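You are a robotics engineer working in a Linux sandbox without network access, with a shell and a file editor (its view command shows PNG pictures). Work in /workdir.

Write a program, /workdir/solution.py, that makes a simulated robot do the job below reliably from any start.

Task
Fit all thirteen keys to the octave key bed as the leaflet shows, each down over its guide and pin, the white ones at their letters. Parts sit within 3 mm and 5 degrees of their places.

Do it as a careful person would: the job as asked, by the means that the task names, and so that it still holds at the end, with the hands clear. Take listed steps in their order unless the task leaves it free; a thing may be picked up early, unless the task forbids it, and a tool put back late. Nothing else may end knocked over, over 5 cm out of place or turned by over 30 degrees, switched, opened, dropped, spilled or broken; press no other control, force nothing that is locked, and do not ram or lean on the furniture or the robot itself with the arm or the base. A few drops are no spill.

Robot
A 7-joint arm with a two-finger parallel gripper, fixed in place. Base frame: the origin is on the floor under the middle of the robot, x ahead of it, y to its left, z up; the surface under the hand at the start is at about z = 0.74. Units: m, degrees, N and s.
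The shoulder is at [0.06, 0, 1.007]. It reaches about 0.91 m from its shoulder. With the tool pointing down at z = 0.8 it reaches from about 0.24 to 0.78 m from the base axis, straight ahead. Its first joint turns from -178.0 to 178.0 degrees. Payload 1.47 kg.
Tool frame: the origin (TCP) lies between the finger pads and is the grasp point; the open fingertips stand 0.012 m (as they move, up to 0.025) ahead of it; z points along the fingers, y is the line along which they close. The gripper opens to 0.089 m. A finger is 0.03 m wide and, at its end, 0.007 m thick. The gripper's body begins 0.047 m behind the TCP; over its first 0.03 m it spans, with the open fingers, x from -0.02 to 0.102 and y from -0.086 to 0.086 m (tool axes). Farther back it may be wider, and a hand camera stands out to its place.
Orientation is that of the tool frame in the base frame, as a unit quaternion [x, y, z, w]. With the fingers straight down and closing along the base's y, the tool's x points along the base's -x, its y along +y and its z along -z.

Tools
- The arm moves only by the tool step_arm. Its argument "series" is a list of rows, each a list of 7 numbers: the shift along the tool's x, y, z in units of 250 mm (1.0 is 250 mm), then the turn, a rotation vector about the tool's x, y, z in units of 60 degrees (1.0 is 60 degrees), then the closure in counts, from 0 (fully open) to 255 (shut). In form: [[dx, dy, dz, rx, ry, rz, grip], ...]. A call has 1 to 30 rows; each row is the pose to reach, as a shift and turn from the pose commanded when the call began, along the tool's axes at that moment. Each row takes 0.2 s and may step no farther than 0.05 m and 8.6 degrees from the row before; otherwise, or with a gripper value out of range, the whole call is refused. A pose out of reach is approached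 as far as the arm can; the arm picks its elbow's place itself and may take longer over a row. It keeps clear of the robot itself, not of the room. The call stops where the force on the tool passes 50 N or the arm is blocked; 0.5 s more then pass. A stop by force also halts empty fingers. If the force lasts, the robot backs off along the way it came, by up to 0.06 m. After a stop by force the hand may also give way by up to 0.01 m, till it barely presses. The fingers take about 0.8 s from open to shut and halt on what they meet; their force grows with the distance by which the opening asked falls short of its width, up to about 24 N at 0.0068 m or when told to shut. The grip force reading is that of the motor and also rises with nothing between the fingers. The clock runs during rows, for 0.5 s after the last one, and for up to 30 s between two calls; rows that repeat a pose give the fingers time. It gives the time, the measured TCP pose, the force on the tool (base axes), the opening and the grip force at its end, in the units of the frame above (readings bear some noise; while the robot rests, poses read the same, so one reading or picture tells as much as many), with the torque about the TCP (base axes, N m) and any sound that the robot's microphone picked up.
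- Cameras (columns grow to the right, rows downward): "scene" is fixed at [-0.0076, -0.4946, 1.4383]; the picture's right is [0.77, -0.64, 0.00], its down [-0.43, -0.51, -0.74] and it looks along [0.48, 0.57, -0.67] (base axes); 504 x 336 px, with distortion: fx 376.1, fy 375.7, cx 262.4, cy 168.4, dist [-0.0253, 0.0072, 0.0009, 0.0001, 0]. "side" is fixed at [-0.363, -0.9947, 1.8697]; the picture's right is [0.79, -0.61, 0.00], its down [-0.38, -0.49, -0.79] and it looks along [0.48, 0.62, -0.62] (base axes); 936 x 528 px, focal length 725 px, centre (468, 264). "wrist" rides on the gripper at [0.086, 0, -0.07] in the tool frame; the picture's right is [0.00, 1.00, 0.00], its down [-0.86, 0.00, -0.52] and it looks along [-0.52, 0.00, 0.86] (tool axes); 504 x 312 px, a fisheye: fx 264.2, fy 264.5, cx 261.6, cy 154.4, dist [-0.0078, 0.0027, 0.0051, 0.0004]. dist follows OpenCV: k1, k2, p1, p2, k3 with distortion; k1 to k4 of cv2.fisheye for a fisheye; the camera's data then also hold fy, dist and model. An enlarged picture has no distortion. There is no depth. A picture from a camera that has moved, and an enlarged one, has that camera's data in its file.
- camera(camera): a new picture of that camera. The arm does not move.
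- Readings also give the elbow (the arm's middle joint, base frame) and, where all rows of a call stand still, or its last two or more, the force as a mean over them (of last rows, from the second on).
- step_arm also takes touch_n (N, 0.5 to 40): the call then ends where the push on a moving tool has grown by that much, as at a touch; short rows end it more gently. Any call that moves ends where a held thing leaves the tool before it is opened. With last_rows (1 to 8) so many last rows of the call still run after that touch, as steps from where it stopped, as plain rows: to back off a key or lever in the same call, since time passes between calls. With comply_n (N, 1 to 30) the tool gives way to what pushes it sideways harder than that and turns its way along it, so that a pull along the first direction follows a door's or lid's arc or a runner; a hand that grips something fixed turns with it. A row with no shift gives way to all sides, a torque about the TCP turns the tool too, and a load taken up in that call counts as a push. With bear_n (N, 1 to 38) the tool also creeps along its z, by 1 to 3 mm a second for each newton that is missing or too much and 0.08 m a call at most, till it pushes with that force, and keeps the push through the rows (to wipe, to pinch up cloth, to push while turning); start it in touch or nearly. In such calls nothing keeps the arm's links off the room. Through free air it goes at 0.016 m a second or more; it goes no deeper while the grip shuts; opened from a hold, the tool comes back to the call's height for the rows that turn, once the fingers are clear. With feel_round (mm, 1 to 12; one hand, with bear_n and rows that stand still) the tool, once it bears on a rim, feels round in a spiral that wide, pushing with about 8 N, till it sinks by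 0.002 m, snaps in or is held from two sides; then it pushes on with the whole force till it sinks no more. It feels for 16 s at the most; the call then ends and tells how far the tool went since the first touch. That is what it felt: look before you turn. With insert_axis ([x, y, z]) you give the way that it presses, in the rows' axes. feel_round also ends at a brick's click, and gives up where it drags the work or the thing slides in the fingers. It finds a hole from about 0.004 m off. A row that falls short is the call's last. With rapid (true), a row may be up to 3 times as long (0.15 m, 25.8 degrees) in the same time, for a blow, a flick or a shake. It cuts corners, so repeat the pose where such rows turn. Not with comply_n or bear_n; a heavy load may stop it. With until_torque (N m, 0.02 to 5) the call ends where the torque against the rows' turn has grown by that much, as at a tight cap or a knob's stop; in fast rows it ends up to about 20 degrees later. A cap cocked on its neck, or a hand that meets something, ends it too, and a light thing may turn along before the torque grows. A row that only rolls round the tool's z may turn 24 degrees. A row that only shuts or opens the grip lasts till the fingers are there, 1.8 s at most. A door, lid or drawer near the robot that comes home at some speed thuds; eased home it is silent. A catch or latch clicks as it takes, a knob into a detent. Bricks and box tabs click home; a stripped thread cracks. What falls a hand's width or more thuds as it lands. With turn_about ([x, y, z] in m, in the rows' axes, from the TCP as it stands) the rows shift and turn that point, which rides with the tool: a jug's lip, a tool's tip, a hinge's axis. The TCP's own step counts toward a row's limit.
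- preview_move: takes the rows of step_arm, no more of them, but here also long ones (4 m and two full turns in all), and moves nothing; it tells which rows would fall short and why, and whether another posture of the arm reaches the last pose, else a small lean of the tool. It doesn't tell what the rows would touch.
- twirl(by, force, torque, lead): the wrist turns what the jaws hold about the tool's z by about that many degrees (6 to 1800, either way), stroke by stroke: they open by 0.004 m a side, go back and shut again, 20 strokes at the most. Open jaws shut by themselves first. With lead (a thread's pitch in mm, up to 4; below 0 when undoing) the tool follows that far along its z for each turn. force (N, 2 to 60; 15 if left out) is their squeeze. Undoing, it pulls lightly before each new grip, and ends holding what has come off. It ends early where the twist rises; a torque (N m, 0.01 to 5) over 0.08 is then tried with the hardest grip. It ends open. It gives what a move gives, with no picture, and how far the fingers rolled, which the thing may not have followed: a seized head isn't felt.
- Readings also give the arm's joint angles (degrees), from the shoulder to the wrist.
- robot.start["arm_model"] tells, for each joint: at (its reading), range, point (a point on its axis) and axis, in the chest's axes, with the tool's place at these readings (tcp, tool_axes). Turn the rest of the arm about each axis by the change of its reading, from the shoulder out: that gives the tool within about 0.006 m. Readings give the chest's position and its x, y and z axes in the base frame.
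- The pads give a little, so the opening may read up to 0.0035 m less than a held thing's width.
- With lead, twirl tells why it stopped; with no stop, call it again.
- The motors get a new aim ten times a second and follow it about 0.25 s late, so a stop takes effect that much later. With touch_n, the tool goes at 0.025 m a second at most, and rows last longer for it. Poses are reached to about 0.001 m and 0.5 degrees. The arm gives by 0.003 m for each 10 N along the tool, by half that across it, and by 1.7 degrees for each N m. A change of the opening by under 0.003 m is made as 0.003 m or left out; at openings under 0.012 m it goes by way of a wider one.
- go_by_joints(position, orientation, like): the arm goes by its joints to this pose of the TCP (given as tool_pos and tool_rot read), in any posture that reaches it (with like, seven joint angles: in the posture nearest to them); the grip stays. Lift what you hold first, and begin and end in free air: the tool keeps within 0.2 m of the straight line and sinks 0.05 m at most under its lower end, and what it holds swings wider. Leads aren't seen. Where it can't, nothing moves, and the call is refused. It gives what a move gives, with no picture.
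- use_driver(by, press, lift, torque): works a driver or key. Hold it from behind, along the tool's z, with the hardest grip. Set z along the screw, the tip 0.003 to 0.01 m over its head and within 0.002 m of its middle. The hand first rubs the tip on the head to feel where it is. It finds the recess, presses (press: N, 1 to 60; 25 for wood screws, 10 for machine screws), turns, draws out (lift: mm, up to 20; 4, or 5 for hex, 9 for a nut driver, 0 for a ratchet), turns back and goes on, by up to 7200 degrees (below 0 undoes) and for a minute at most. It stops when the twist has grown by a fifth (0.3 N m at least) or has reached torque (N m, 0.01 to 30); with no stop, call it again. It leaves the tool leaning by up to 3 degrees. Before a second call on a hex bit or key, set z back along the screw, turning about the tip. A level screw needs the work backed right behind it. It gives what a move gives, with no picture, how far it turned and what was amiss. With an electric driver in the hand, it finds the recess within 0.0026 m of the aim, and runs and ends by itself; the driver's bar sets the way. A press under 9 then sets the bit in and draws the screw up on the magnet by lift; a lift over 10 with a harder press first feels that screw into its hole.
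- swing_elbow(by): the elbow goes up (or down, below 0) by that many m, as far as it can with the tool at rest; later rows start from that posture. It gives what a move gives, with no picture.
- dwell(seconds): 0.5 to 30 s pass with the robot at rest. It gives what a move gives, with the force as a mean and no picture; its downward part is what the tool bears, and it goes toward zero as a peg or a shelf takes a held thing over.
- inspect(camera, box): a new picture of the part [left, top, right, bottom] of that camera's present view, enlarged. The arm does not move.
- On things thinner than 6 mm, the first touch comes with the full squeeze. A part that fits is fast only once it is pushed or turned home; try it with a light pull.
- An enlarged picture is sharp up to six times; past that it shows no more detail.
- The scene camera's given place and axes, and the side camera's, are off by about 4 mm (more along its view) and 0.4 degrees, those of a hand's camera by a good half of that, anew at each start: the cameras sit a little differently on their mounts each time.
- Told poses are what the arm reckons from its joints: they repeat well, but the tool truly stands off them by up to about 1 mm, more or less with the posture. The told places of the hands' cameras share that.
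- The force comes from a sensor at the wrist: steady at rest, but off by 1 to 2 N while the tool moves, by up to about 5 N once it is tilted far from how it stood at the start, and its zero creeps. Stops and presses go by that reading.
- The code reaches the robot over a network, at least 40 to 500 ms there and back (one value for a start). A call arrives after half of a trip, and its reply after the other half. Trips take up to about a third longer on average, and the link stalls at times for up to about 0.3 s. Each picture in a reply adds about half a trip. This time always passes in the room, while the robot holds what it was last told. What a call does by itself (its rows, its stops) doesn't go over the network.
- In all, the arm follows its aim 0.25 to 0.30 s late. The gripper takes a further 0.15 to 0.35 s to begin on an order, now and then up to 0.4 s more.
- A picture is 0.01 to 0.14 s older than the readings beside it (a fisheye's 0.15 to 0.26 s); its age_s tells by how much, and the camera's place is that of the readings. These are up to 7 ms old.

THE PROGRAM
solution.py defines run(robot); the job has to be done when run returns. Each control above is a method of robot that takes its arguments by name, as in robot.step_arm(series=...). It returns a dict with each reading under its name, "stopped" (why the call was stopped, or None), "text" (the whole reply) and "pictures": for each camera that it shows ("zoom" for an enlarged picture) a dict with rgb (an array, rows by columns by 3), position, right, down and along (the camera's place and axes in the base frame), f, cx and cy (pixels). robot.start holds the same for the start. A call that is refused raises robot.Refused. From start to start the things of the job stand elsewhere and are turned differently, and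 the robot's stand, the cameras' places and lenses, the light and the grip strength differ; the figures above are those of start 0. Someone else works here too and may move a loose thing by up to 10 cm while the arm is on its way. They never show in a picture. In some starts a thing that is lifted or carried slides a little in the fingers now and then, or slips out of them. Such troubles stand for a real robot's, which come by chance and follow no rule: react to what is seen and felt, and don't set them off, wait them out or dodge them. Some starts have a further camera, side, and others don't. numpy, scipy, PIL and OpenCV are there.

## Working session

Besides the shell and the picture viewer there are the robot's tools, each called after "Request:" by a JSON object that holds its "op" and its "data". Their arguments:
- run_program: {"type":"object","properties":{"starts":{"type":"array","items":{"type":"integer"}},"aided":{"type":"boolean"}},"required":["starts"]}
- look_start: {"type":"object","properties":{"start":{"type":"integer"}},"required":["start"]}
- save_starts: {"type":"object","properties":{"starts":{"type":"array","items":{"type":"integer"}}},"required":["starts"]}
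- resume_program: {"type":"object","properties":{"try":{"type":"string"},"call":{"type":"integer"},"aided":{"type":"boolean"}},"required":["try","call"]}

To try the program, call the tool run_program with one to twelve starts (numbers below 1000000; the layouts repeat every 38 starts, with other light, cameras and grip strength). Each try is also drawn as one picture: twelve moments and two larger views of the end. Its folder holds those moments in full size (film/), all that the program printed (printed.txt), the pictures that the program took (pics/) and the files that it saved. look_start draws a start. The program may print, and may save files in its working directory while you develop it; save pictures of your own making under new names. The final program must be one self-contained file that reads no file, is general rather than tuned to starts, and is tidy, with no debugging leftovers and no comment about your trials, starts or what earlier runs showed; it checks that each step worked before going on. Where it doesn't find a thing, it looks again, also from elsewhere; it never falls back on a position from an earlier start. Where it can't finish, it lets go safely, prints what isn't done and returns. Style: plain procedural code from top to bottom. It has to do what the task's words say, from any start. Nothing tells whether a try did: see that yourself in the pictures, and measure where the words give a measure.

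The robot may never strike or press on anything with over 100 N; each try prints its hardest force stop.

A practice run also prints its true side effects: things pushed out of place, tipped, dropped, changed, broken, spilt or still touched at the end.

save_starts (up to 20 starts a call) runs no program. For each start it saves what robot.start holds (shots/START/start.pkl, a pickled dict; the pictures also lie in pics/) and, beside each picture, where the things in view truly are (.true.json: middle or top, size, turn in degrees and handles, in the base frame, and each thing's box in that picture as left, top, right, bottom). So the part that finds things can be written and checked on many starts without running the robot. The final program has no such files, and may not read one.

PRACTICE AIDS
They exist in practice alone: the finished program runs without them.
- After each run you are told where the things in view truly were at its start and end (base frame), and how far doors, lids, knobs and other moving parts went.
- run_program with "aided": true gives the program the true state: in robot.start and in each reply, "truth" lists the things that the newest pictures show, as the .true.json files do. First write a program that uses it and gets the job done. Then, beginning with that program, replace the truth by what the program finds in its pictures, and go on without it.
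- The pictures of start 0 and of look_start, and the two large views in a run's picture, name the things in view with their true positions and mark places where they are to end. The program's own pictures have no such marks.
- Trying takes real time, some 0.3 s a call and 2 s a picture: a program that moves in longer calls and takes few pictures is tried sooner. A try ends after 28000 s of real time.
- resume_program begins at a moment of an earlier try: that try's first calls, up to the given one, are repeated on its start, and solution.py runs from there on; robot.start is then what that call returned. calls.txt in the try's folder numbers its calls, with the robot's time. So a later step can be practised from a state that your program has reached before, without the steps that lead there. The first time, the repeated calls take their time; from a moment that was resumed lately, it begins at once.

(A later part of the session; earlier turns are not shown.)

View /workdir/runs/039_start73/film.png

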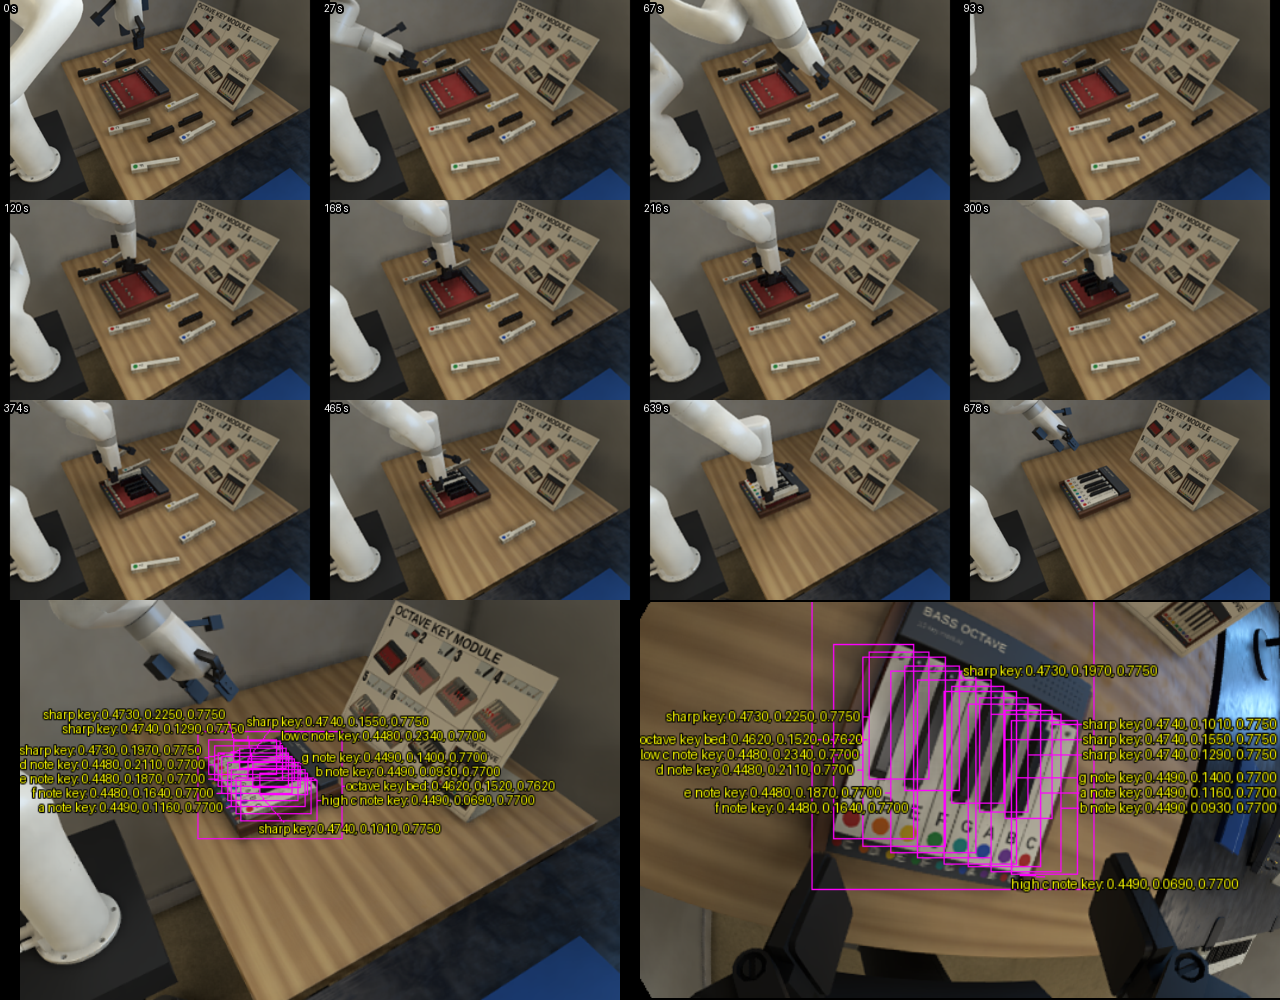

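```bash
cd /workdir && sed -n 1060,1560p solution.py
```

```text
    """Bring the elbow back over the arm when it has wandered to a side, if the hand has room meanwhile."""
    aim = world["aim"]
    sunk = (SHOULDER + elbow_of(wrist_of(aim)))[2] - 1000 * world["reading"]["elbow"][2]
    if sunk > 45:
        call("swing_elbow", by=float(sunk / 1000))
    joints = np.array(world["reading"]["joint angles"])
    posture = upright_posture(joints) if abs(joints[2]) > 25 else joints
    if abs(joints[2]) - abs(posture[2]) < 15:
        return
    way = [aim @ inv(tool_at(joints)) @ tool_at(joints + share * (posture - joints)) for share in np.arange(1, 6) / 6]
    swerve = max(norm((pose - aim)[:3, 3]) for pose in way)
    room = min(room_for(pose, carried_points(), things(thin=True)) for pose in way)
    if swerve < 150 and room > 15 + 0.3 * swerve:
        with contextlib.suppress(Trouble):
            call("go_by_joints", position=(aim[:3, 3] / 1000).tolist(), like=posture.tolist(),
                 orientation=Rotation.from_matrix(aim[:3, :3]).as_quat().tolist())


def free_path(goal):
    """Poses that lead to the goal round the leaflet and along the wall, without winding the wrist up."""
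    start, end = to_polar(world["aim"]), to_polar(goal)
    wrist_turn = -world["reading"]["joint angles"][6]
    start[5] = wrist_turn + wrap(start[5] - wrist_turn)
    nearest = start[5] + wrap(end[5] - start[5])
    if abs(nearest) < 188 and abs(nearest - start[5]) < 45:
        end[5] = nearest
    points, solids = carried_points(), things(thin=True)
    needed = min(12.0, room_for(world["aim"], points, solids) - 1, room_for(goal, points, solids) - 1)
    routes = [[start, end]]
    for height, pull in itertools.product((0, 40, 120), (0, 70, 160, 280)):
        corners = [start.copy(), start.copy(), end.copy(), end.copy()]
        for corner in corners:
            corner[2] = max(start[2], end[2]) + height
        for corner in corners[1:3]:
            corner[0] = min(corner[0], max(max(start[0], end[0]) - pull, 300))
        routes += [[start, *corners, end], [start, *corners[1:3], end]]
    for route in routes:
        path = polar_path(route) or [goal]
        if all(in_reach(pose, 4) and room_for(pose, points, solids) >= needed for pose in path[:-1]):
            return path
    raise Trouble("no free way for the hand")


def travel(goal):
    """Go to a pose in free air. A wide swing is made in legs, as it takes the elbow aside."""
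    mend_posture()
    path = free_path(goal)
    while path:
        swings = [abs(wrap(heading(wrist_of(pose)) - heading(wrist_of(world["aim"])))) for pose in path]
        count = next(i + 1 for i, swing in enumerate(swings) if swing > 35) if max(swings) > 50 else len(path)
        leg, path = path[:count], path[count:]
        if not follow(leg, 2):
            near = not world["reading"]["stopped"] and norm((tool_now() - leg[-1])[:3, 3]) < 25
            if not (near and straight(leg[-1], rest=3)):
                raise Trouble("the arm did not get where it was sent")
        if path:
            mend_posture()
    world["aim"] = between(world["aim"], tool_now(), 0.3)


def rise(height):
    """Go straight up, or as nearly so as the arm's reach allows."""
    goal = shift(z=height) @ world["aim"]
    while not in_reach(goal, 5) and to_polar(goal)[0] > 400:
        goal = from_polar(to_polar(goal) - (3, 0, 0, 0, 0, 0))
    straight(goal, 25)


# ---------------------------------------------------------------- looking

def hand_view(picture):
    """The tool's readings are noisy, so the camera's told place on the hand is a mean over the pictures."""
    world["mounts"].append(untwist(inv(tool_now()) @ told_pose(picture)))
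    if len(world["mounts"]) < 25:
        world["mount"] = twist(np.mean(world["mounts"], 0))
    return make_view(picture)


def wide_look():
    return hand_view(call("camera", camera="wrist")["pictures"]["wrist"])


def close_look(points=None):
    """An enlarged picture of the hand camera: of these points, or of the middle of its view."""
    lens = world["lens"]
    size = np.array(lens["rgb"].shape[1::-1])
    low, high = np.array([lens["cx"] - 127, 2]), np.array([lens["cx"] + 127, 250])
    if points is not None:
        spots = project(lens, apply(inv(tool_now() @ world["mount"] @ world["eye"]), points))
        low, high = np.clip(spots.min(0) - 8, (60, 0), size - 120), np.clip(spots.max(0) + 8, 120, size - (60, 0))
    corners = [int(value) for value in (*low, *np.maximum(high, low + 40))]
    return hand_view(call("inspect", camera="wrist", box=corners)["pictures"]["zoom"])


def viewpoint(target, distance, spin=0.0, pitch=31.0, roll=0.0):
    """A free pose that has the target a little over the middle of the picture, as near the wish as can be."""
    points, solids = carried_points(), things(thin=True)
    azimuth = heading(target - SHOULDER)
    changes = grid((0, -30, 30, -60, 60, -90, 90), (0, -15, 15, -30, 30), (0, -15, 15, -30, 30), (0, -40, 40))
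    for change in sorted(changes, key=lambda change: norm(change * (0.4, 1, 1, 0.4))):
        pose = (shift(*target) @ turn("z", azimuth + spin + change[0]) @ turn("x", 180 + roll + change[2])
                @ turn("y", pitch + change[1]))
        sight = (pose @ world["mount"] @ turn("x", 7))[:3, 2]
        pose = shift(*(-sight * (distance + change[3]))) @ pose @ shift(*-world["mount"][:3, 3])
        wrist = wrist_of(pose)
        if (in_reach(pose, 20) and norm(wrist) > 220 and norm(wrist[:2]) > 175 and abs(heading(wrist)) < 115
                and abs(to_polar(pose)[5]) < 160 and room_for(pose, points, solids) > 25):
            return pose
    return None


def look_from(target, distance, spin=0.0, pitch=31.0, roll=0.0):
    """Bring the camera to a viewpoint, if there is one that it can get to."""
    pose = viewpoint(np.array(target, float), distance, spin, pitch, roll)
    if pose is None:
        return False
    try:
        travel(pose)
    except Trouble:
        return False
    return True


# ---------------------------------------------------------------- getting to know the table

SURE, LIKELY = 0.65, 0.55


def locate_bed():
    """Find the felt in the scene picture, or else with the hand camera, and then the bed from above."""
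    hints = [felt_place(make_view(world["robot"].start["pictures"]["scene"], False))]
    for azimuth in (None, 20, -15, 55):
        if azimuth is not None and look_from(apply(turn("z", azimuth), (430, 0, world["table"])), 480):
            hints = [felt_place(wide_look())]
        if hints[0] is None or not look_from(hints[0], 440):
            continue
        view = close_look()
        world["bed"] = find_bed(view, hints[0], 40)
        if world["bed"] is not None:
            return
    raise Trouble("the key bed was not found")


def locate_leaflet_and_wall():
    """Until the leaflet is found, the hand stays higher than its top."""
    frame, views = table_frame(), []
    for ahead, aside in ((190, -150), (190, 110), (260, 0), (90, 0)):
        place = apply(frame, (ahead, aside, 0))
        if look_from(place, 500, wrap(heading(frame[:, 0]) - heading(place - SHOULDER)), 42):
            views.append(wide_look())
        if len(views) > 1:
            world["leaflet"], world["wall"] = find_leaflet(views), find_wall(views)
        if world["leaflet"] is not None:
            break
    world["headroom"] = 0.0


def calibrate():
    """Find how the hand camera truly sits, and the table's height, from pictures of the bed."""
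    sightings = []
    for spin, pitch, roll in ((0, 52, 0), (-75, 5, 0), (-30, 25, 24), (0, 5, 0),
                              (30, 25, -24), (75, 5, 0), (100, 35, 0)):
        if not look_from(world["bed"][:3, 3] + (0, 0, 25), 290, spin, pitch, roll):
            continue
        view = close_look(apply(world["bed"], BED["corners"]))
        pose, support = fit_bed(view, world["bed"], 12)
        pose, support, count = refine(view, BED, pose, (5, 5, 5, 2, 2, 2), joined([]), (2, 1.5, 1.25, 1.25))
        if support > 0.7 and count > 150:
            sightings.append((view["told"], apply(inv(view["camera"]) @ pose, BED["corners"])))
    if len(sightings) < 4:
        raise Trouble("the key bed was not seen well enough")

    def bed_at(values):
        return world["bed"] @ twist(values[6:])

    def misses(values):
        corners = apply(bed_at(values), BED["corners"])
        seen = [apply(told @ twist(values[:6]), points) - corners for told, points in sightings]
        return np.r_[np.ravel(seen) / 0.5, values[:6] / (4, 4, 4, 0.4, 0.4, 0.4)]

    values = least_squares(misses, np.zeros(12), loss="soft_l1").x
    world["eye"], world["bed"], world["doubt"] = twist(values[:6]), bed_at(values), 0.5
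    world["table"] = world["bed"][2, 3]


def refind_bed():
    """Find the bed anew, after it was not where it had been."""
    pose = find_bed(close_look(), world["bed"][:3, 3], 120) if look_from(world["bed"][:3, 3], 440) else None
    if pose is None:
        raise Trouble("the key bed was not found")
    world["bed"] = pose
    if look_from(pose[:3, 3], 290):
        world["bed"] = fit_bed(close_look(), pose, 6)[0]
    world["bed_lost"] = False


def is_fitted(seat):
    return any(seat is other for other in world["fitted"])


def still_to_take(model):
    """How many keys of this kind are neither fitted nor held."""
    taken = [thing for thing in world["fitted"] + [world["held"]] if thing and thing["model"] is model]
    return sum(seat["model"] is model for seat in SEATS) - len(taken)


def loose_keys(model):
    return [key for key in world["loose"] if key["model"] is model]


def is_missing(model):
    return len(loose_keys(model)) < still_to_take(model)


def forget(key):
    world["loose"] = [other for other in world["loose"] if other is not key]


def forget_keys_at(model, pose):
    """Take the keys of this kind that are listed along that pose off the list."""
    for key in loose_keys(model):
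        apart = apply(inv(pose) @ key["pose"], model["corners"].mean(0)) - model["corners"].mean(0)
        if norm(apart * (1, 0.5, 1)) < 11 and abs(key["pose"][:3, 1] @ pose[:3, 1]) > 0.97:
            forget(key)


def is_gone(view, key):
    """Whether the picture shows all of the key's place, and no key there."""
    corners, solids = apply(key["pose"], key["model"]["corners"]), things(key)
    if not in_frame(view["lens"], pixels(view, corners)).all() or blocked(
            corners, view["camera"][:3, 3], joined([view["hand"], view["held"]])).any():
        return False
    _, support, count = refine(view, key["model"], key["pose"], (2, 2, 2, 1, 1, 1), solids, (5, 3, 2, 1.5, 1.25))
    return count > 60 and support < 0.4


def overlap(key, other):
    return gap(apply(key["pose"], key["model"]["skin"] * (0.5, 1, 0.7) + (0, 0, 2)),
               placed_at(other["pose"], other["model"]["solids"])).min() < -0.5 or norm(
        (key["pose"] - other["pose"])[:3, 3]) < 8


def note_keys(view):
    """Bring the list of loose keys up to date with this picture."""
    world["loose"] = [key for key in world["loose"] if not is_gone(view, key)]
    found, odd = keys_in(view)
    found = [key for key in found if still_to_take(key["model"])]
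    for key in found:
        rivals = [old for old in world["loose"] if overlap(key, old) or old["model"] is key["model"] is not SHARP]
        if not any(overlap(key, old) and (old["round"] == world["round"] or not is_upright(old["pose"]))
                   and old["score"] > key["score"] for old in rivals):
            for old in rivals:
                forget(old)
            world["loose"].append(key | {"round": world["round"]})
    world["ground"] += [key["pose"][:2, 3] for key in found if key["model"] is not SHARP]
    world["odd"] += odd


def look_over(place):
    set_opening(FULL_OPENING)
    if look_from(place, 400, wrap(heading(table_frame()[:, 0]) - heading(place - SHOULDER))):
        note_keys(close_look())


def survey(at_least=0):
    """Look over the table, place by place and each time a little elsewhere, until all keys are accounted for."""
    aside = turn("z", 137 * world["round"])[:2, 0] * 50 * (world["round"] > 0)
    world["round"], world["odd"] = world["round"] + 1, []
    places = np.array([(-130, -230), (140, -240), (140, 240), (-130, 230), (-190, 0), (270, 300), (270, -300),
                       (0, -330), (0, 330), (110, 0), (-270, -180), (-270, 180)]) + aside
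    for count, place in enumerate(apply(table_frame(), np.c_[places, np.zeros(len(places))])):
        if (count < at_least or any(map(is_missing, WHITES + [SHARP]))) and norm((place - SHOULDER)[:2]) > 170:
            look_over(place)


def look_round(lost, place):
    """Look at a place from several sides for a key that lies there in any way: (score, pose)."""
    set_opening(FULL_OPENING)
    model = lost["model"]
    hunches = [world["bed"] @ seat["pose"] for seat in SEATS if seat["model"] is model and not is_fitted(seat)][:1]
    hunches.append(lost["pose"])
    for _ in range(2):
        place = np.r_[place[:2], world["table"] + 20]
        views = [close_look() for pitch, roll in ((45, 0), (25, 28), (0, 0), (25, -28))
                 if look_from(place, 330, 0, pitch, roll)]
        score, pose = find_fallen(views, model, hunches)
        if score < 0.4 or (score > SURE and norm((pose[:3, 3] - place)[:2]) < 70):
            break
        place, hunches = pose[:3, 3], hunches + [pose]
    return score, pose


def note_fallen(model, pose):
    """List a key that was found again: as fitted where it sits in the seat that is due, and else as loose."""
    seat = next(seat for seat in SEATS if seat["model"] is model and not is_fitted(seat))
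    off = apply(inv(world["bed"] @ seat["pose"]) @ pose, model["corners"]) - model["corners"]
    if abs(off[:, :2]).max() < 3 and off[:, 2].max() < 9:
        world["fitted"].append(seat)
        return
    if abs(lowest(model, pose) - world["table"]) < 4 and pose[2, 2] > 0.995:
        pose = on_table(*pose[:2, 3], heading(pose[:, 0]))
    forget_keys_at(model, pose)
    world["loose"].append({"model": model, "pose": pose, "score": 1.0, "round": world["round"]})


def look_for(lost):
    """Find a key that is not where it was: first nearby, then all over the table."""
    model, place = lost["model"], np.r_[lost["pose"][:2, 3], world["table"]]
    world["round"] += 1
    rise(max(0.0, world["table"] + 190 - world["aim"][2, 3]))
    if not lost.get("fell"):
        look_over(place)
        if lost.get("denied"):
            forget_keys_at(model, lost["pose"])
        if not is_missing(model):
            return
    best, seen = look_round(lost, place), [place]
    if best[0] < SURE:
        survey()
        if best[0] > LIKELY:
            forget_keys_at(model, best[1])
        odd = [spot for light, spot in world["odd"] if light == (model is not SHARP)
               and on_known_table(spot[None], 120)[0] and gap(spot[None], things())[0] > 12]
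        for spot in sorted(odd + [world["bed"][:3, 3]], key=lambda spot: norm(spot - place)):
            if is_missing(model) and best[0] < SURE and len(seen) < 6 and min(norm(spot - seen, axis=1)) > 60:
                best = max(best, look_round(lost, spot), key=lambda fit: fit[0])
                seen.append(spot)
    if best[0] > (LIKELY if is_missing(model) else SURE):
        note_fallen(model, best[1])


# ---------------------------------------------------------------- picking a key up

def grip_pose(model, along, depth, face=0, flip=0, pitch=0, lean=0):
    """The tool's pose in the key's frame, and the key's width between the fingers.

    The hand comes from above the key, or from the face that is turned so far from its top; the fingertips
    reach that deep past the face. Without a flip, the camera is on the side of the tail.
    """
    left, right = (-5.75, 5.75) if model is SHARP else (-11.3, 11.3) if along < -15 else TAILS[model["white"]]
    height = SHARP_HEIGHT if model is SHARP else KEY_HEIGHT
    width, thickness = (height, right - left) if face % 180 else (right - left, height)
    pose = (shift((left + right) / 2, along, height / 2) @ turn("y", face) @ shift(z=thickness / 2 - depth)
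            @ turn("z", 90 + flip) @ turn("x", 180) @ turn("y", pitch) @ turn("x", lean) @ shift(z=-tip_depth(width)))
    return pose, width


def next_grip(model, rest):
    """How a key that rests in this way is best taken: for its seat, to lay it upright, or to stand it on end."""
    if rest == UPRIGHT:
        return grip_pose(model, *((-18, 18) if model is SHARP else (-48, 8)))[0]
    return grip_pose(model, 15, 8 if rest == ON_END else -2, 90 * (rest - 1), 180, 40)[0]


@functools.lru_cache(maxsize=None)
def grips(sharp):
    """The ways to take a key, the best first: (cost, how it can then be set down, the arguments of grip_pose)."""
    ways = []
    for face in (0, 90, 180, 270):
        places = ({-18: 0, -27: 1, -8: 1, 3: 3, 15: 12, -36: 12, 32: 20} if sharp else
                  {-48: 0, -54: 1, -60: 2, -36: 12, -8: 12, 15: 13, 38: 16, 58: 20})
        if face:
            places = {3: 0, 15: 1, -12: 2, -30: 6, 32: 10} if sharp else {-8: 0, 15: 1, 38: 4, 58: 10, -48: 25}
        depths, leans = ((18, 12, 6), spread(21, 7)) if sharp and face % 180 == 0 else ((8, 3, -2), spread(14, 7))
        for along, depth, flip, pitch, lean in itertools.product(places, depths, (0, 180), spread(50, 10), leans):
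            bite = depth + 15 * abs(np.sin(np.radians(pitch))) - abs(lean) / 5
            rest = UPRIGHT if not face else ON_END if (pitch if flip else -pitch) >= 40 else 1 + face // 90
            cost = (places[along] + 10 * (flip > 0) + (pitch != 0) * 8 + abs(pitch) / 3 + (lean != 0) * 10
                    + abs(lean) * 1.2 + 1.2 * (depths[0] - depth) + 60 * min(rest, 2))
            if bite > 5:
                ways.append((cost, rest, along, depth, face, flip, pitch, lean))
    return sorted(ways)


def is_above_table(tool, width):
    """Whether the hand, in this pose over a level plane through the origin, comes from above and is clear of it."""
    return tool[2, 2] < -0.57 and apply(tool, hand_points(width))[:, 2].min() > 0.5


def spin_is_fine(pose):
    """A stretched arm cannot make up with its elbow for the wrist's dead angle."""
    return abs(to_polar(pose)[5]) < 166 or (norm(wrist_of(pose)) < 590 and pose[2, 2] < -0.95)


def drawn_back(key, grip, height):
    """The tool's pose for a grip, drawn back along the gripped faces until it is that much higher."""
    across = (key["pose"] @ pad_frame(inv(grip)))[:3, 0]
    way = (0, 0, 1) - across[2] * across
    return shift(*height * way / max(way[2], 0.3)) @ key["pose"] @ grip


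def plan_grip(key, limit=999, without=None):
    """The best grip that is in reach and has room: (cost, tool pose in the key's frame, width, opening), or None."""
    solids, model, best = things(without or key, thin=True), key["model"], None
    for cost, rest, *way in grips(model is SHARP):
        if cost >= (best[0] if best else limit):
            break
        grip, width = grip_pose(model, *way)
        pose, lean = key["pose"] @ grip, abs(way[-1])
        tips = apply(pose, grid((-15, 15), (-width / 2 - 5, width / 2 + 5), (tip_depth(width) - 1,)))
        if pose[2, 2] > -0.57 or gap(tips, solids).min() < 0.5 or tips[:, 2].min() < world["table"] + 1:
            continue
        if not (in_reach(pose) and in_reach(drawn_back(key, grip, 60), 6) and spin_is_fine(pose)
                and is_above_table(resting(model, rest) @ grip_pose(model, *way[:-1])[0], width)
                and gap(apply(grip, BODY_POINTS), model["solids"]).min() > 6):
            continue
        for slack, penalty in ((5.0, 0), (3.5, 1), (2.2, 6)):
            opening = width / np.cos(np.radians(lean)) + 2 * slack + lean / 7
            points = hand_points(opening)
            if (not best or cost + penalty < best[0]) and all(
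                    room_for(drawn_back(key, grip, up), points, solids) > slack / 2.5 for up in (0, 12, 30, 60)):
                best = cost + penalty, grip, width, opening
    return best


def clear_height(key, pose):
    """How far over a grip pose the fingers are well above the key."""
    top = apply(key["pose"], key["model"]["corners"])[:, 2].max()
    return max(42.0, top + 16 - apply(pose, hand_points(30))[:, 2].min())


def go_near(pose, opening):
    """Go to a pose over a key, or as much nearer or farther as reach and room demand."""
    solids = things(thin=True)
    for pull in sorted(range(-60, 130, 6), key=abs):
        over = from_polar(to_polar(pose) - (pull, 0, 0, 0, 0, 0))
        if in_reach(over, 8) and room_for(over, hand_points(opening), solids) > 3:
            set_opening(opening)
            travel(over)
            return
    raise Trouble("no room over the key")


def lose(key, reason, fell=False):
    forget(key)
    world["lost"] = key | {"fell": fell or not is_upright(key["pose"]), "denied": True}
    raise Trouble(reason)


def fit_fallen(view, model, pose, solids):
    """Fit a key that is not upright, near that pose: (pose, score)."""
    pose, _ = search(view, model, pose, grid(*[spread(3, 1)] * 3, (0,), (0,), (0,)), 1.0, solids)
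    return refine(view, model, pose, (1.5, 1.5, 1.5, 0.7, 0.7, 0.7), solids, (5, 4, 3, 2, 1.5, 1.25))[:2]


def confirm(key):
    """Look at the key from where the hand is; returns whether it still lies, and points, as was thought."""
    model, solids = key["model"], things(key)
    view = close_look(apply(key["pose"], model["corners"] * (2.5, 1.2, 1)))
    if is_upright(key["pose"]):
        guesses = [key["pose"] @ turn("z", way) for way in ((0, 180) if model is SHARP else (0,))]
        fits = [fit_key(view, model, guess, 18, solids, False) for guess in guesses]
        fits = [(pose, score, hole_seen(view, model, pose)) for pose, score in fits]
        pose, score, hole = max(fits, key=lambda fit: fit[1] + 0.5 * fit[2])
        found = score > 0.42 and score + 0.5 * hole > 0.75
        for guess in guesses * (model is SHARP):
            overturned, support = fit_key(view, model, guess @ resting(model, UPSIDE_DOWN), 18, solids, False)
            if support > max(score + 0.03, 0.62):
                pose, score, found = overturned, support, True
    else:
        fits = [fit_fallen(view, model, key["pose"], solids)]
        if fits[0][1] < SURE:
            fits += [fit_fallen(view, model, shift(*aside) @ key["pose"], solids)
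                     for aside in grid(spread(15, 5), spread(15, 5))]
        pose, score = max(fits, key=lambda fit: fit[1] - 0.01 * norm((fit[0] - key["pose"])[:3, 3]))
        sight = pose[:3, 3] - view["camera"][:3, 3]
        pose = shift(*sight * np.clip((key["pose"][2, 3] - pose[2, 3]) / sight[2], -0.03, 0.03)) @ pose
        found = score > 0.45
    if not found:
        lose(key, "the key is not where it was")
    change = untwist(inv(key["pose"]) @ pose)
    key["pose"] = pose
    return norm(change[3:]) < 20 and (is_upright(pose) or norm(change[:3]) < 6)


def take(key):
    """Grip a loose key and lift it."""
    for _ in range(3):
        plan = plan_grip(key)
        if not plan:
            lose(key, "no way to grip the key", True)
        _, grip, width, opening = plan
        go_near(drawn_back(key, grip, max(85.0, clear_height(key, key["pose"] @ grip))), opening)
        if confirm(key):
            break
    else:
        lose(key, "the key was not seen for sure", True)
    _, grip, width, opening = plan_grip(key, plan[0] + 15) or plan
    pose = key["pose"] @ grip
    over = drawn_back(key, grip, clear_height(key, pose) - 8)
    go_near(shift(z=8) @ over, opening)
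    world["missed"] = True
    if not straight(over, rest=0) or not straight(pose, 14, touch_n=3):
        if norm((tool_now() - pose)[:3, 3]) > 3.5:
            straight(over, 25)
            lose(key, "the fingers met something on the way to the key")
        straight(shift(z=0.8) @ tool_now())
    move_fingers(0)
    aslant = 1 - abs(grip[:3, 1]).max()
    if not -2.0 < opening_now() - width < 1.6 + 22 * np.sqrt(aslant):
        move_fingers(opening)
```

```bash
cd /workdir && sed -n 1560,2091p solution.py
```

```text
        move_fingers(opening)
        straight(over, 25)
        lose(key, "the fingers did not close on the key")
    forget(key)
    world["missed"] = False
    in_hand = inv(between(world["aim"], tool_now(), 0.6)) @ key["pose"]
    world["held"] = {"model": key["model"], "pose": between_pads(in_hand, grip, width)}
    rise(CARRY_Z)


def pad_frame(in_hand):
    """The key's frame, turned about its length so that x runs from pad to pad and z towards the hand."""
    frames = [turn("y", face) for face in (0, 90, 180, 270)]
    return max(frames, key=lambda frame: abs((in_hand @ frame)[1, 0]) - 0.3 * (in_hand @ frame)[2, 2])


def between_pads(pose, grip, width):
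    """A key's pose in the hand after the pads have centred it and, as the opening tells, squared it to their faces."""
    tips = apply(grip, (0, 0, tip_depth(width)))
    across, middle = (pose @ pad_frame(pose))[:3, 0], apply(pose, tips)
    square = np.degrees(np.cross(across, (0, np.sign(across[1]), 0))) * (opening_now() < width + 0.7)
    return shift(*middle * (1, 0, 1)) @ twist(np.r_[0, 0, 0, square]) @ shift(*-middle) @ pose


def look_in_hand(view, solids):
    """Fit the held key in this picture and note its pose in the hand; returns the fit's score.

    One picture tells little about depth, so the known depth and pitch are kept unless the key has slid.
    """
    held = world["held"]
    frame = pad_frame(held["pose"])
    model, start = in_frame_of(frame, held["model"]), view["tool"] @ held["pose"] @ frame
    firm, free, reaches = (0.5, 0.7, 0.08, 0.06, 0.2, 0.5), (0.5, 3, 2, 3, 0.2, 0.5), (5, 4, 3, 2, 1.5, 1.25)
    pose, support, _ = refine(view, model, start, firm, solids, reaches)
    loose = [refine(view, model, pose, free, solids)]
    if support < max(0.65, loose[0][1] - 0.2) or abs(untwist(inv(start) @ pose)[1]) > 1.0:
        pivot = apply(inv(held["pose"] @ frame), (0, 0, 20))
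        twists = grid(spread(0.6, 0.6), spread(9, 1), spread(5, 1), spread(2, 1), (0,), (0,))
        guesses = [start @ shift(*pivot - (0, 0, drop)) @ turn("x", angle) @ shift(*-pivot)
                   for angle in (0, 4, 8, 13, *range(-4, -45, -4)) for drop in (0, 10)]
        if abs(start[2, 1]) > 0.5:
            guesses += [start @ shift(y=-np.sign(start[2, 1]) * slide) for slide in range(8, 65, 8)]
        for guess in guesses:
            loose.append(refine(view, model, search(view, model, guess, twists, 0.9, solids)[0], free, solids, reaches))
        pose, support, _ = max(loose, key=lambda fit: fit[1] * min(1, fit[2] / 50)
                               - 0.003 * norm(untwist(inv(start) @ fit[0])))
    if support > 0.55:
        held["pose"] = inv(view["tool"]) @ pose @ inv(frame)
        view["held"] = placed_at(pose, model["solids"])
    return support


def look_at_hand():
    return close_look(apply(tool_now(), grid((-22, 90), (-42, 42), (22,))))


def grip_suits_bed():
    """Whether the key sits in the fingers so that it can go into its seat."""
    model = world["held"]["model"]
    tips = inv(world["held"]["pose"]) @ shift(z=tip_depth(opening_now()))
    tilt = np.degrees(np.arccos(np.clip(-tips[2, 2], -1, 1)))
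    along = (-32, 10) if model is SHARP else (-64, -44)
    heights = (7, 18) if model is SHARP else (9, 16)
    return (tips[1, 0] > 0 and tilt < 7 and opening_now() < 2 * model["corners"][:, 0].max() + 0.8
            and along[0] < tips[1, 3] < along[1] and heights[0] < tips[2, 3] < heights[1])


# ---------------------------------------------------------------- setting a key down, and pushing one free

def height_of_held():
    return lowest(world["held"]["model"], tool_now() @ world["held"]["pose"]) - world["table"]


def free_spot(lie, grip):
    """A pose on the table, among the keys' old places, where the held key can lie so and be taken with that grip."""
    held = world["held"]
    model, solids = held["model"], things(thin=True)
    centre, here = world["bed"][:3, 3], tool_now()[:3, 3]
    places = grid(spread(360, 20), spread(360, 20), (10,)) + centre
    places = places[on_known_table(places) & (gap(places, solids) > 22)]
    places = [place for place in places if all(norm(place - other) > 90 for other in world["avoid"][-3:])]
    places.sort(key=lambda place: norm(place - centre) + 0.3 * norm(place - here)
                - 2 * min(gap(place[None], solids)[0], 60))
    now, later = hand_points(opening_now() + 10), hand_points(42)
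    for margin in (25, 12, 5):
        for place, angle in itertools.product(places, (0, 45, -45, 90, -90, 135, -135, 180)):
            pose = on_table(*place[:2], heading(place - SHOULDER) + angle - 90) @ lie
            tools = ((pose @ inv(held["pose"]), now), (pose @ grip, later))
            if not all(in_reach(shift(z=height) @ tool, 20) and to_polar(tool)[0] > 280 and abs(to_polar(tool)[5]) < 145
                       for tool, _ in tools for height in (0, CARRY_Z)):
                continue
            skin = apply(pose, model["skin"])
            if (gap(skin, joined([solids, tall_things()])).min() > margin and on_known_table(skin, 25).all()
                    and all(room_for(shift(z=6) @ tool, points, solids) > 4
                            and room_for(shift(z=80) @ tool, points, solids) > 12 for tool, points in tools)):
                return pose
    return None


def lay_down():
    """Set the held key down on a free place of the table, upright if the grip allows it, and let go of it."""
    held = world["held"]
    model, hanging = held["model"], turn("x", 180) @ held["pose"]
    ways = [(resting(model, rest), next_grip(model, rest)) for rest in range(len(RESTS))]
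    ways.append((shift(z=-lowest(model, hanging)) @ hanging, inv(held["pose"])))
    for lie, grip in ways:
        spot = free_spot(lie, grip) if is_above_table(lie @ inv(held["pose"]), opening_now()) else None
        if spot is not None:
            break
    else:
        raise Trouble("no free place to set the key down")
    travel(shift(z=CARRY_Z) @ spot @ inv(held["pose"]))
    view = look_at_hand()
    look_in_hand(view, things())
    if not is_above_table(lie @ inv(held["pose"]), opening_now()):
        raise Trouble("the key has turned in the fingers")
    straight(shift(z=CARRY_Z - 15) @ spot @ inv(held["pose"]), rest=0)
    straight(shift(z=-9) @ spot @ inv(held["pose"]), 10, touch_n=3 if abs(lie[2, 1]) > 0.5 else 6)
    if height_of_held() > 15 and look_in_hand(look_at_hand(), things()) > 0.75 and height_of_held() > 15:
        world["avoid"].append(spot[:3, 3])
        rise(60)
        raise Trouble("something lies where the key was to be set down")
    off = (tool_now() @ held["pose"] - spot)[:2, 3]
    key = {"model": model, "pose": shift(*off) @ spot, "score": 1.0, "round": world["round"]}
    world["held"] = None
    move_fingers(opening_now() + 10)
    world["loose"].append(key)
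    rise(max(70.0, clear_height(key, world["aim"])))


def pushing_poses(key, frame):
    """Poses of the shut fingers 6 mm behind a key, to push it along the frame's y; the least leaning ones first."""
    points, solids = hand_points(0), placed_at(key["pose"], key["model"]["solids"])
    skin = apply(inv(frame) @ key["pose"], key["model"]["skin"])
    rear = skin[skin[:, 1] < skin[:, 1].min() + 14]
    middle = (rear[:, 0].min() + rear[:, 0].max()) / 2
    outward = turn("z", heading(frame[:3, 3] - SHOULDER) - heading(frame[:, 0]))
    choices = grid((0, 12, 24, 33, 41), spread(24, 12), spread(8, 4), spread(30, 30), (0, 180, 90, -90))
    for lean, sway, aside, *spin in sorted(choices, key=lambda choice: norm(choice * (1, 1.2, 4, 0.6, 0))):
        pose = (outward @ twist((0, 0, 0, sway, -lean, 0)) @ inv(outward) @ turn("z", sum(spin)) @ turn("x", 180)
                @ shift(z=-tip_depth(0)))
        pose = frame @ shift(middle + aside, -130, rear[:, 2].min() + 5 - apply(pose, points)[:, 2].min()) @ pose
        for _ in range(8):
            pose = shift(*frame[:3, 1] * gap(apply(pose, points), solids).min()) @ pose
        if gap(apply(pose, points[points[:, 2] > -20]), solids).min() < 1:
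            yield shift(*-6 * frame[:3, 1]) @ pose


def dragging_poses(key):
    """Poses of the shut fingers aimed through a key's top at its core, to drag it; the least leaning ones first."""
    core = apply(key["pose"], key["model"]["core"])
    places = core[::2] if key["model"] is not SHARP else core[1::4]
    choices = grid((0, 12, 24, 33, 41), spread(24, 12), spread(150, 30), range(len(places)))
    aside = norm(places - core.mean(0), axis=1)
    for lean, sway, spin, index in sorted(choices, key=lambda choice: norm(choice * (1, 1.2, 0.05, 0))
                                          + 0.4 * aside[int(choice[3])]):
        place = places[int(index)]
        pose = (turn("z", heading(place - SHOULDER)) @ twist((0, 0, 0, sway, -lean, 0)) @ turn("z", spin)
                @ turn("x", 180))
        points = apply(pose, hand_points(0))
        yield shift(*place - points[points[:, 2] < points[:, 2].min() + 0.5].mean(0)) @ pose


def end_of_push(start, way):
    """Where a push ends: a hand that leans outward rights itself as it comes nearer, with its tips at one height."""
    polar = to_polar(shift(*way) @ start)
    polar[4] += max(0.0, min(-polar[4], 0.25 * (to_polar(start)[0] - polar[0])))
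    before, after = (apply(pose, hand_points(0))[:, 2].min() for pose in (start, from_polar(polar)))
    return shift(z=before - after) @ from_polar(polar)


def plan_push(key):
    """A push or drag that brings a wedged or far key where it can be gripped: (first tool pose, way), or None."""
    model, solids, points = key["model"], things(key, thin=True), hand_points(0)
    level = on_table(*apply(key["pose"], model["corners"].mean(0))[:2], heading(key["pose"][:, 1]) - 90)
    skin = apply(key["pose"], model["skin"])
    for limit, side in itertools.product((25, 60) if is_upright(key["pose"]) else (150,), (0, 180, 90, 270)):
        frame = level @ turn("z", side)
        for way in np.arange(30, 171, 20)[:, None] * frame[:3, 1]:
            swept = np.vstack([skin + share * way for share in np.linspace(0.2, 1, 5)])
            if (gap(swept, joined([solids, tall_things()])).min() > -1.2 and on_known_table(skin + way, 70).all()
                    and plan_grip(key | {"pose": shift(*way - 12 * frame[:3, 1]) @ key["pose"]}, limit, key)):
                break
        else:
            continue
        for start in itertools.chain(pushing_poses(key, frame), dragging_poses(key)):
            if not in_reach(start, 6) or room_for(start, points, solids) < 1:
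                continue
            poses = [between(start, end_of_push(start, way), share) for share in np.linspace(0, 1, 7)]
            poses += [shift(z=height) @ pose for pose in (poses[0], poses[-1]) for height in (20, 50)]
            if all(in_reach(pose, 6) and spin_is_fine(pose) and room_for(pose, points, solids) > 1 for pose in poses):
                return start, way
    return None


def push_free(key, start, way):
    """Push or drag a key that cannot be gripped where it lies to a better place."""
    by_top = gap(apply(start, hand_points(0)), placed_at(key["pose"], key["model"]["solids"])).min() < 0
    world["missed"] = False
    go_near(shift(z=clear_height(key, start)) @ start, 0)
    above = straight(shift(z=clear_height(key, start) - 8) @ start, rest=0)
    if above and (straight(start, 7, touch_n=3) or by_top):
        pressed = shift(z=max(-3.5, start[2, 3] - world["aim"][2, 3])) @ world["aim"]
        straight(pressed)
        straight(end_of_push(pressed, way), 14, touch_n=6)
        straight(shift(*-4 * way / norm(way)) @ world["aim"])
    rise(70)
    forget(key)
    world["lost"] = key | {"pose": shift(*way) @ key["pose"], "fell": not is_upright(key["pose"])}


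# ---------------------------------------------------------------- fitting a key to the bed

HOVER_Z = FELT_Z + SHARP_HEIGHT + 7
PIN_SEARCH = np.vstack([ring(0, 0, 0, 0.9, 6), ring(0, 0, 0, 1.7, 10)])[:, :2]


def over_seat(job):
    """The tool's pose for the key's underside at the job's height, with its head and tail set aside."""
    model, (across, along) = job["seat"]["model"], job["tail"]
    angle = np.degrees((job["head"] - across) / (model["hole"][1] - model["pocket"][1]))
    aside = (shift(across, along, job["height"] - FELT_Z) @ shift(*model["hole"]) @ turn("z", angle)
             @ shift(*-model["hole"]))
    return job["bed"] @ job["seat"]["pose"] @ aside @ inv(world["held"]["pose"])


def hole_and_pocket(job, tool):
    """How far the held key's pin hole and guide pocket stand beside their places, and their heights."""
    model = job["seat"]["model"]
    points = np.array([model["hole"], model["pocket"]])
    return apply(inv(job["bed"] @ job["seat"]["pose"]) @ tool @ world["held"]["pose"], points) - points + (0, 0, FELT_Z)


def wrench(job):
    """Force and torque on the tool in the bed's axes, less what they were in free air."""
    axes, reading = job["bed"][:3, :3].T, world["reading"]
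    return np.r_[axes @ reading.get("mean force", reading["contact_force"]), axes @ reading["ft_torque"]] - job["zero"]


def move_key(job, touch=None, **changes):
    """Bring the key gently to a new height or offset; returns whether it got there without a touch."""
    job.update(changes)
    arrived = straight(over_seat(job), 2.5, 3, **({"touch_n": touch} if touch else {}))
    return arrived


def look_at_seat(job):
    """One picture for both the key in the hand and the bed under it; returns the two fits' scores."""
    view = look_at_hand()
    key_seen = look_in_hand(view, things())
    hole = hole_seen(view, job["seat"]["model"], view["tool"] @ world["held"]["pose"])
    solids = joined([view["held"], things(BED)])
    bed, _ = search(view, BED, job["bed"], level_twists(2, 2, 0, 0.4, 110), 0.4, solids)
    bed, bed_seen, count = refine(view, BED, bed, (1.5, 1.5, 0.3, 0.05, 0.05, 0.15), solids, (3, 2, 1.5, 1.25))
    if count > 45 and bed_seen > 0.5:
        job["bed"] = bed
    job["seen"] = hole_and_pocket(job, view["tool"])
    world["aim"] = between(world["aim"], view["tool"], 0.6)
    return key_seen > 0.55 and hole > 0.4, bed_seen > 0.5 or count <= 45


def release_height(job):
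    """How low the key's underside can go before the opened fingers would meet its neighbours."""
    points, solids = hand_points(opening_now() + 4), things()
    points = points[points[:, 2] > 14]
    for height in np.arange(FELT_Z + 0.7, GUIDE_Z, 0.5):
        if gap(apply(over_seat(job | {"height": height}), points), solids).min() > 1.0:
            return height
    return GUIDE_Z


def line_up(job, height):
    """Come down to a height over the pin, and nudge the key until it stands as it should."""
    move_key(job, 3, height=height)
    for _ in range(3):
        hole, pocket = hole_and_pocket(job, tool_now())
        if max(norm(hole[:2] - job["tail"]), abs(pocket[0] - job["head"])) < 0.75:
            return
        world["aim"] = between(world["aim"], tool_now(), 0.4)
        move_key(job)


def rests_on_top(job):
    """Whether the key is borne up by more than friction at its sides explains."""
    force = wrench(job)[:3]
    return force[2] - 0.5 * norm(force[:2]) > 0.45


def tail_bears(job):
    """Whether it is the tail that rests on something, rather than the head."""
    _, push, _, torque, _, _ = wrench(job)
    return torque - 0.037 * push > (-0.04 if job["height"] > PIN_Z - 4.5 else 0.09)


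def feel_round(job, tails, heads):
    """While the key rests on the tip of its pin or on an edge, try the next offset; returns whether it came free."""
    push = wrench(job)[:2]
    while rests_on_top(job):
        if not (tails and heads):
            return False
        if tail_bears(job):
            tails.sort(key=lambda tail: 3 * norm(tail) + norm(tail - job["tail"]) - np.clip(push @ tail, -1, 1))
            move_key(job, tail=tails.pop(0))
        else:
            move_key(job, head=heads.pop(0))
    job["tail"] = job["tail"] + np.clip(0.2 * wrench(job)[:2], -0.6, 0.6)
    return True


def lower_key(job):
    """Lower the key step by step over its pin, past its neighbour and over its guide; returns whether it went in."""
    beside = job["seat"]["model"]["white"] not in (None, 0)
    job.update(tail=np.zeros(2), head=0.8 * beside)
    line_up(job, PIN_Z + 5.5)
    job["zero"] = job["zero"] + wrench(job)
    tails, heads = list(PIN_SEARCH), [1.5, 2.2, 0.0] * beside + [0.8, -0.8, 1.5, -1.5]
    for height in np.arange(PIN_Z + 2.6, GUIDE_Z - 3, -2.2):
        if beside and height < GUIDE_Z + 2.5 < job["height"]:
            job["head"], heads = -0.1, [-0.8, 0.7, -1.5, 1.4]
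        move_key(job, height=height)
        if not feel_round(job, tails, heads):
            return False
    move_key(job, 4, height=release_height(job))
    look_at_seat(job)
    return job["seen"][0, 2] < PIN_Z - 7 and job["seen"][1, 2] < GUIDE_Z - 2


def hover(job, height):
    """Hold the key at a height over its seat, and see that it sits well in the fingers and the bed is there."""
    job.update(height=height)
    straight(over_seat(job), 10, 2)
    key_seen, bed_seen = look_at_seat(job)
    if not key_seen or not grip_suits_bed():
        raise Trouble("the key sits badly in the fingers")
    if not bed_seen:
        world["bed_lost"] = True
        raise Trouble("the bed is not where it was")


def seat_key(seat):
    """Put the held key into its seat and let go of it."""
    job = {"seat": seat, "bed": world["bed"], "height": CARRY_Z, "head": 0.0, "tail": np.zeros(2), "zero": np.zeros(6)}
    travel(over_seat(job))
    hover(job, CARRY_Z)
    for _ in range(3):
        hover(job, HOVER_Z)
        if lower_key(job):
            break
    else:
        rise(CARRY_Z - job["height"])
        raise Trouble("the key does not go into its seat")
    world["held"] = None
    move_fingers(opening_now() + 4.5)
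    rise(55)
    world["fitted"].append(seat)


def lift_of(views, seat, pitch):
    """How far the key is seen to stand over its seat at its higher end, or None where it is not seen there."""
    model, pose, solids = seat["model"], world["bed"] @ seat["pose"], things(seat)
    near, _ = search(views, model, pose, level_twists(1.6, 1.2, 0.8, 0.4, 60), 0.4, solids)
    fits = [refine(views, model, near, (0.8, 0.8, 0.3, 0.05, 0.3, 0.7), solids, (2, 1.5, 1.25))]
    fits += [refine(views, model, pose @ shift(z=lift), (0.8, 0.8, 3, pitch, 1, 0.7), solids, (5, 4, 3, 2, 1.5, 1.25))
             for lift in (0, 7)]
    fitted, support, _ = fits[int(np.argmax([fit[1] - 0.07 * rank for rank, fit in enumerate(fits)]))]
    return apply(inv(pose) @ fitted, [model["hole"], model["pocket"]])[:, 2].max() if support > 0.55 else None


def press_down(seat):
    """Press a key that has stuck on its way down with the shut fingers."""
    model = seat["model"]
    pose = world["bed"] @ seat["pose"] @ grip_pose(model, 0 if model is SHARP else -48, 0)[0]
    set_opening(0)
    travel(shift(z=40) @ pose)
    straight(shift(z=-2) @ pose, 8, touch_n=8)
    rise(55)


def unseat(seat):
    world["fitted"] = [other for other in world["fitted"] if other is not seat]
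    world["lost"] = {"model": seat["model"], "pose": world["bed"] @ seat["pose"], "fell": True}
    raise Trouble(f"the key {seat['name']} is not down in its seat")


def check_seat(seat):
    """See that the key under the hand is down in its seat."""
    model = seat["model"]
    for pressed in (False, True):
        view = close_look(apply(world["bed"] @ seat["pose"], model["corners"] * (2.5, 1.15, 1)))
        lift = lift_of(view, seat, 0.05)
        if lift is not None and lift < 3 + pressed:
            return
        if lift is None or pressed:
            unseat(seat)
        press_down(seat)


def check_all():
    """Look at the whole row from two sides, and see that every key is down in its seat."""
    set_opening(FULL_OPENING)
    views = []
    for roll in (24, -24):
        if look_from(world["bed"][:3, 3] + (0, 0, 30), 290, 0, 20, roll):
            view = close_look(apply(world["bed"], BED["corners"]))
            bed, support = fit_bed(view, world["bed"], 5)
            if support < 0.5:
                world["bed_lost"] = True
                raise Trouble("the bed is not where it was")
            view["camera"] = world["bed"] @ inv(bed) @ view["camera"]
            views.append(view)
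    for seat in SEATS:
        lift = lift_of(views, seat, 2)
        if lift is None:
            unseat(seat)
        if lift > 2.5:
            press_down(seat)
            check_seat(seat)


# ---------------------------------------------------------------- the job

def next_key(model):
    """The loose key of this kind that is easiest to take; any key that has fallen over comes first."""
    if not loose_keys(model):
        survey()
    if not loose_keys(model):
        world["lost"] = {"model": model, "pose": world["bed"], "fell": True}
        raise Trouble("the key was not found")
    keys = [key for key in world["loose"] if not is_upright(key["pose"])] or loose_keys(model)
    return min(keys, key=lambda key: (plan_grip(key, 30) or (40,))[0] - 20 * key["score"])


def neighbour_to_move(key):
    """The nearest key that may be in the way of this one and can itself be gripped, or None; loose ones go first."""
    skin = apply(key["pose"], key["model"]["skin"])

    def distance(other):
        return gap(skin, placed_at(other["pose"], other["model"]["solids"])).min()

    for other in sorted(world["loose"], key=distance):
        if other is not key and distance(other) < 45 and plan_grip(other):
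            return other
    for seat in world["fitted"][::-1]:
        other = {"model": seat["model"], "pose": world["bed"] @ seat["pose"], "score": 1.0, "round": world["round"]}
        if distance(other) < 18 and plan_grip(other, 30, seat):
            world["fitted"] = [fitted for fitted in world["fitted"] if fitted is not seat]
            world["loose"].append(other)
            return other
    return None


def fit_next(seat):
    """Fit a key to this seat, or do what it takes to make that possible."""
    key = next_key(seat["model"])
    push = None if plan_grip(key, 30 if world["missed"] else 999) else plan_push(key)
    if push:
        push_free(key, *push)
    elif not plan_grip(key):
        take(neighbour_to_move(key) or key)
    else:
        take(key)
        if key["model"] is seat["model"] and grip_suits_bed():
            seat_key(seat)
            check_seat(seat)


def next_step():
    """Do what is due next; returns whether the job is done."""
    waiting = [seat for seat in SEATS if not is_fitted(seat)]
    world["loose"] = [key for key in world["loose"] if still_to_take(key["model"])]
    if world["bed_lost"]:
        refind_bed()
    elif world["held"]:
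        lay_down()
    elif world["lost"]:
        lost, world["lost"] = world["lost"], None
        look_for(lost)
    elif not waiting:
        check_all()
        return True
    else:
        fit_next(waiting[0])
    return False


def fit_keys():
    """Go on step by step, for as long as keys keep going in."""
    most, steps, reason = 0, 0, "the key did not come to lie so that it could be fitted"
    while steps < 90:
        try:
            if next_step():
                return
        except Trouble as trouble:
            reason, steps = trouble, steps + 1
        most, steps = max(most, len(world["fitted"])), 0 if len(world["fitted"]) > most else steps + 1
    raise Trouble(reason)


def let_go():
    """Set down what is still held, at the worst right under the hand, and lift the hand clear."""
    for _ in range(3):
        with contextlib.suppress(Trouble):
            if world["held"]:
                lay_down()
    with contextlib.suppress(Trouble):
        if world["held"]:
            straight(shift(z=-height_of_held() - 10) @ world["aim"], 10, touch_n=3)
            world["held"] = None
            move_fingers(opening_now() + 10)
        rise(60)


def run(robot):
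    start = robot.start
    world.update(robot=robot, reading=start, arm=start["arm_model"], lens=start["pictures"]["wrist"], closure=0,
                 eye=np.eye(4), mounts=[], doubt=5.0, table=740.0, headroom=275.0, bed=None, bed_lost=False,
                 leaflet=None, wall=None, loose=[], fitted=[], held=None, lost=None, missed=False,
                 ground=[], odd=[], avoid=[], round=0)
    world["aim"] = tool_now()
    hand_view(world["lens"])
    try:
        rise(max(0.0, 1120 - tool_now()[2, 3]))
        locate_bed()
        locate_leaflet_and_wall()
        calibrate()
        survey(at_least=4)
        fit_keys()
    except Trouble as trouble:
        waiting = [seat["name"] for seat in SEATS if not is_fitted(seat)]
        print("Stopped:", trouble)
        print(f"Not fitted: {', '.join(waiting)}" if waiting else "The last check of the row is not done")
        let_go()
```

```bash
cd /workdir && ls runs/039_start73/film; ls runs/039_start73/pics | head -20; ls runs/039_start73/pics | wc -l; ls runs/039_start73/pics | tail -6; cat mont.py
```

```text
00_0s.png
01_27s.png
02_67s.png
03_93s.png
04_120s.png
05_168s.png
06_216s.png
07_300s.png
08_374s.png
09_465s.png
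10_639s.png
11_678s.png
000_scene.json
000_scene.png
000_side.json
000_side.png
000_wrist.json
000_wrist.png
006_zoom.json
006_zoom.png
011_wrist.json
011_wrist.png
015_wrist.json
015_wrist.png
019_zoom.json
019_zoom.png
024_zoom.json
024_zoom.png
028_zoom.json
028_zoom.png
031_zoom.json
031_zoom.png
180
494_zoom.json
494_zoom.png
496_zoom.json
496_zoom.png
502_zoom.json
502_zoom.png
import sys,cv2,numpy as np
def mont(files,out,cols=3,sz=None,label=True):
    ims=[cv2.imread(f) if isinstance(f,str) else f for f in files]
    if sz: ims=[cv2.resize(i,None,fx=sz/max(i.shape[:2]),fy=sz/max(i.shape[:2]),interpolation=cv2.INTER_CUBIC if sz>max(i.shape[:2]) else cv2.INTER_AREA) for i in ims]
    H=max(i.shape[0] for i in ims);W=max(i.shape[1] for i in ims)
    o=[]
    for f,i in zip(files,ims):
        c=np.zeros((H,W,3),np.uint8);c[:i.shape[0],:i.shape[1]]=i
        if label and isinstance(f,str): cv2.putText(c,f.split('/')[-1][:-4],(3,14),0,0.5,(0,255,255),1)
        o.append(c)
    while len(o)%cols:o.append(np.zeros((H,W,3),np.uint8))
    cv2.imwrite(out,np.vstack([np.hstack(o[i:i+cols]) for i in range(0,len(o),cols)]))
if __name__=='__main__':
    mont(sys.argv[4:],sys.argv[1],int(sys.argv[2]),int(sys.argv[3]))
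```

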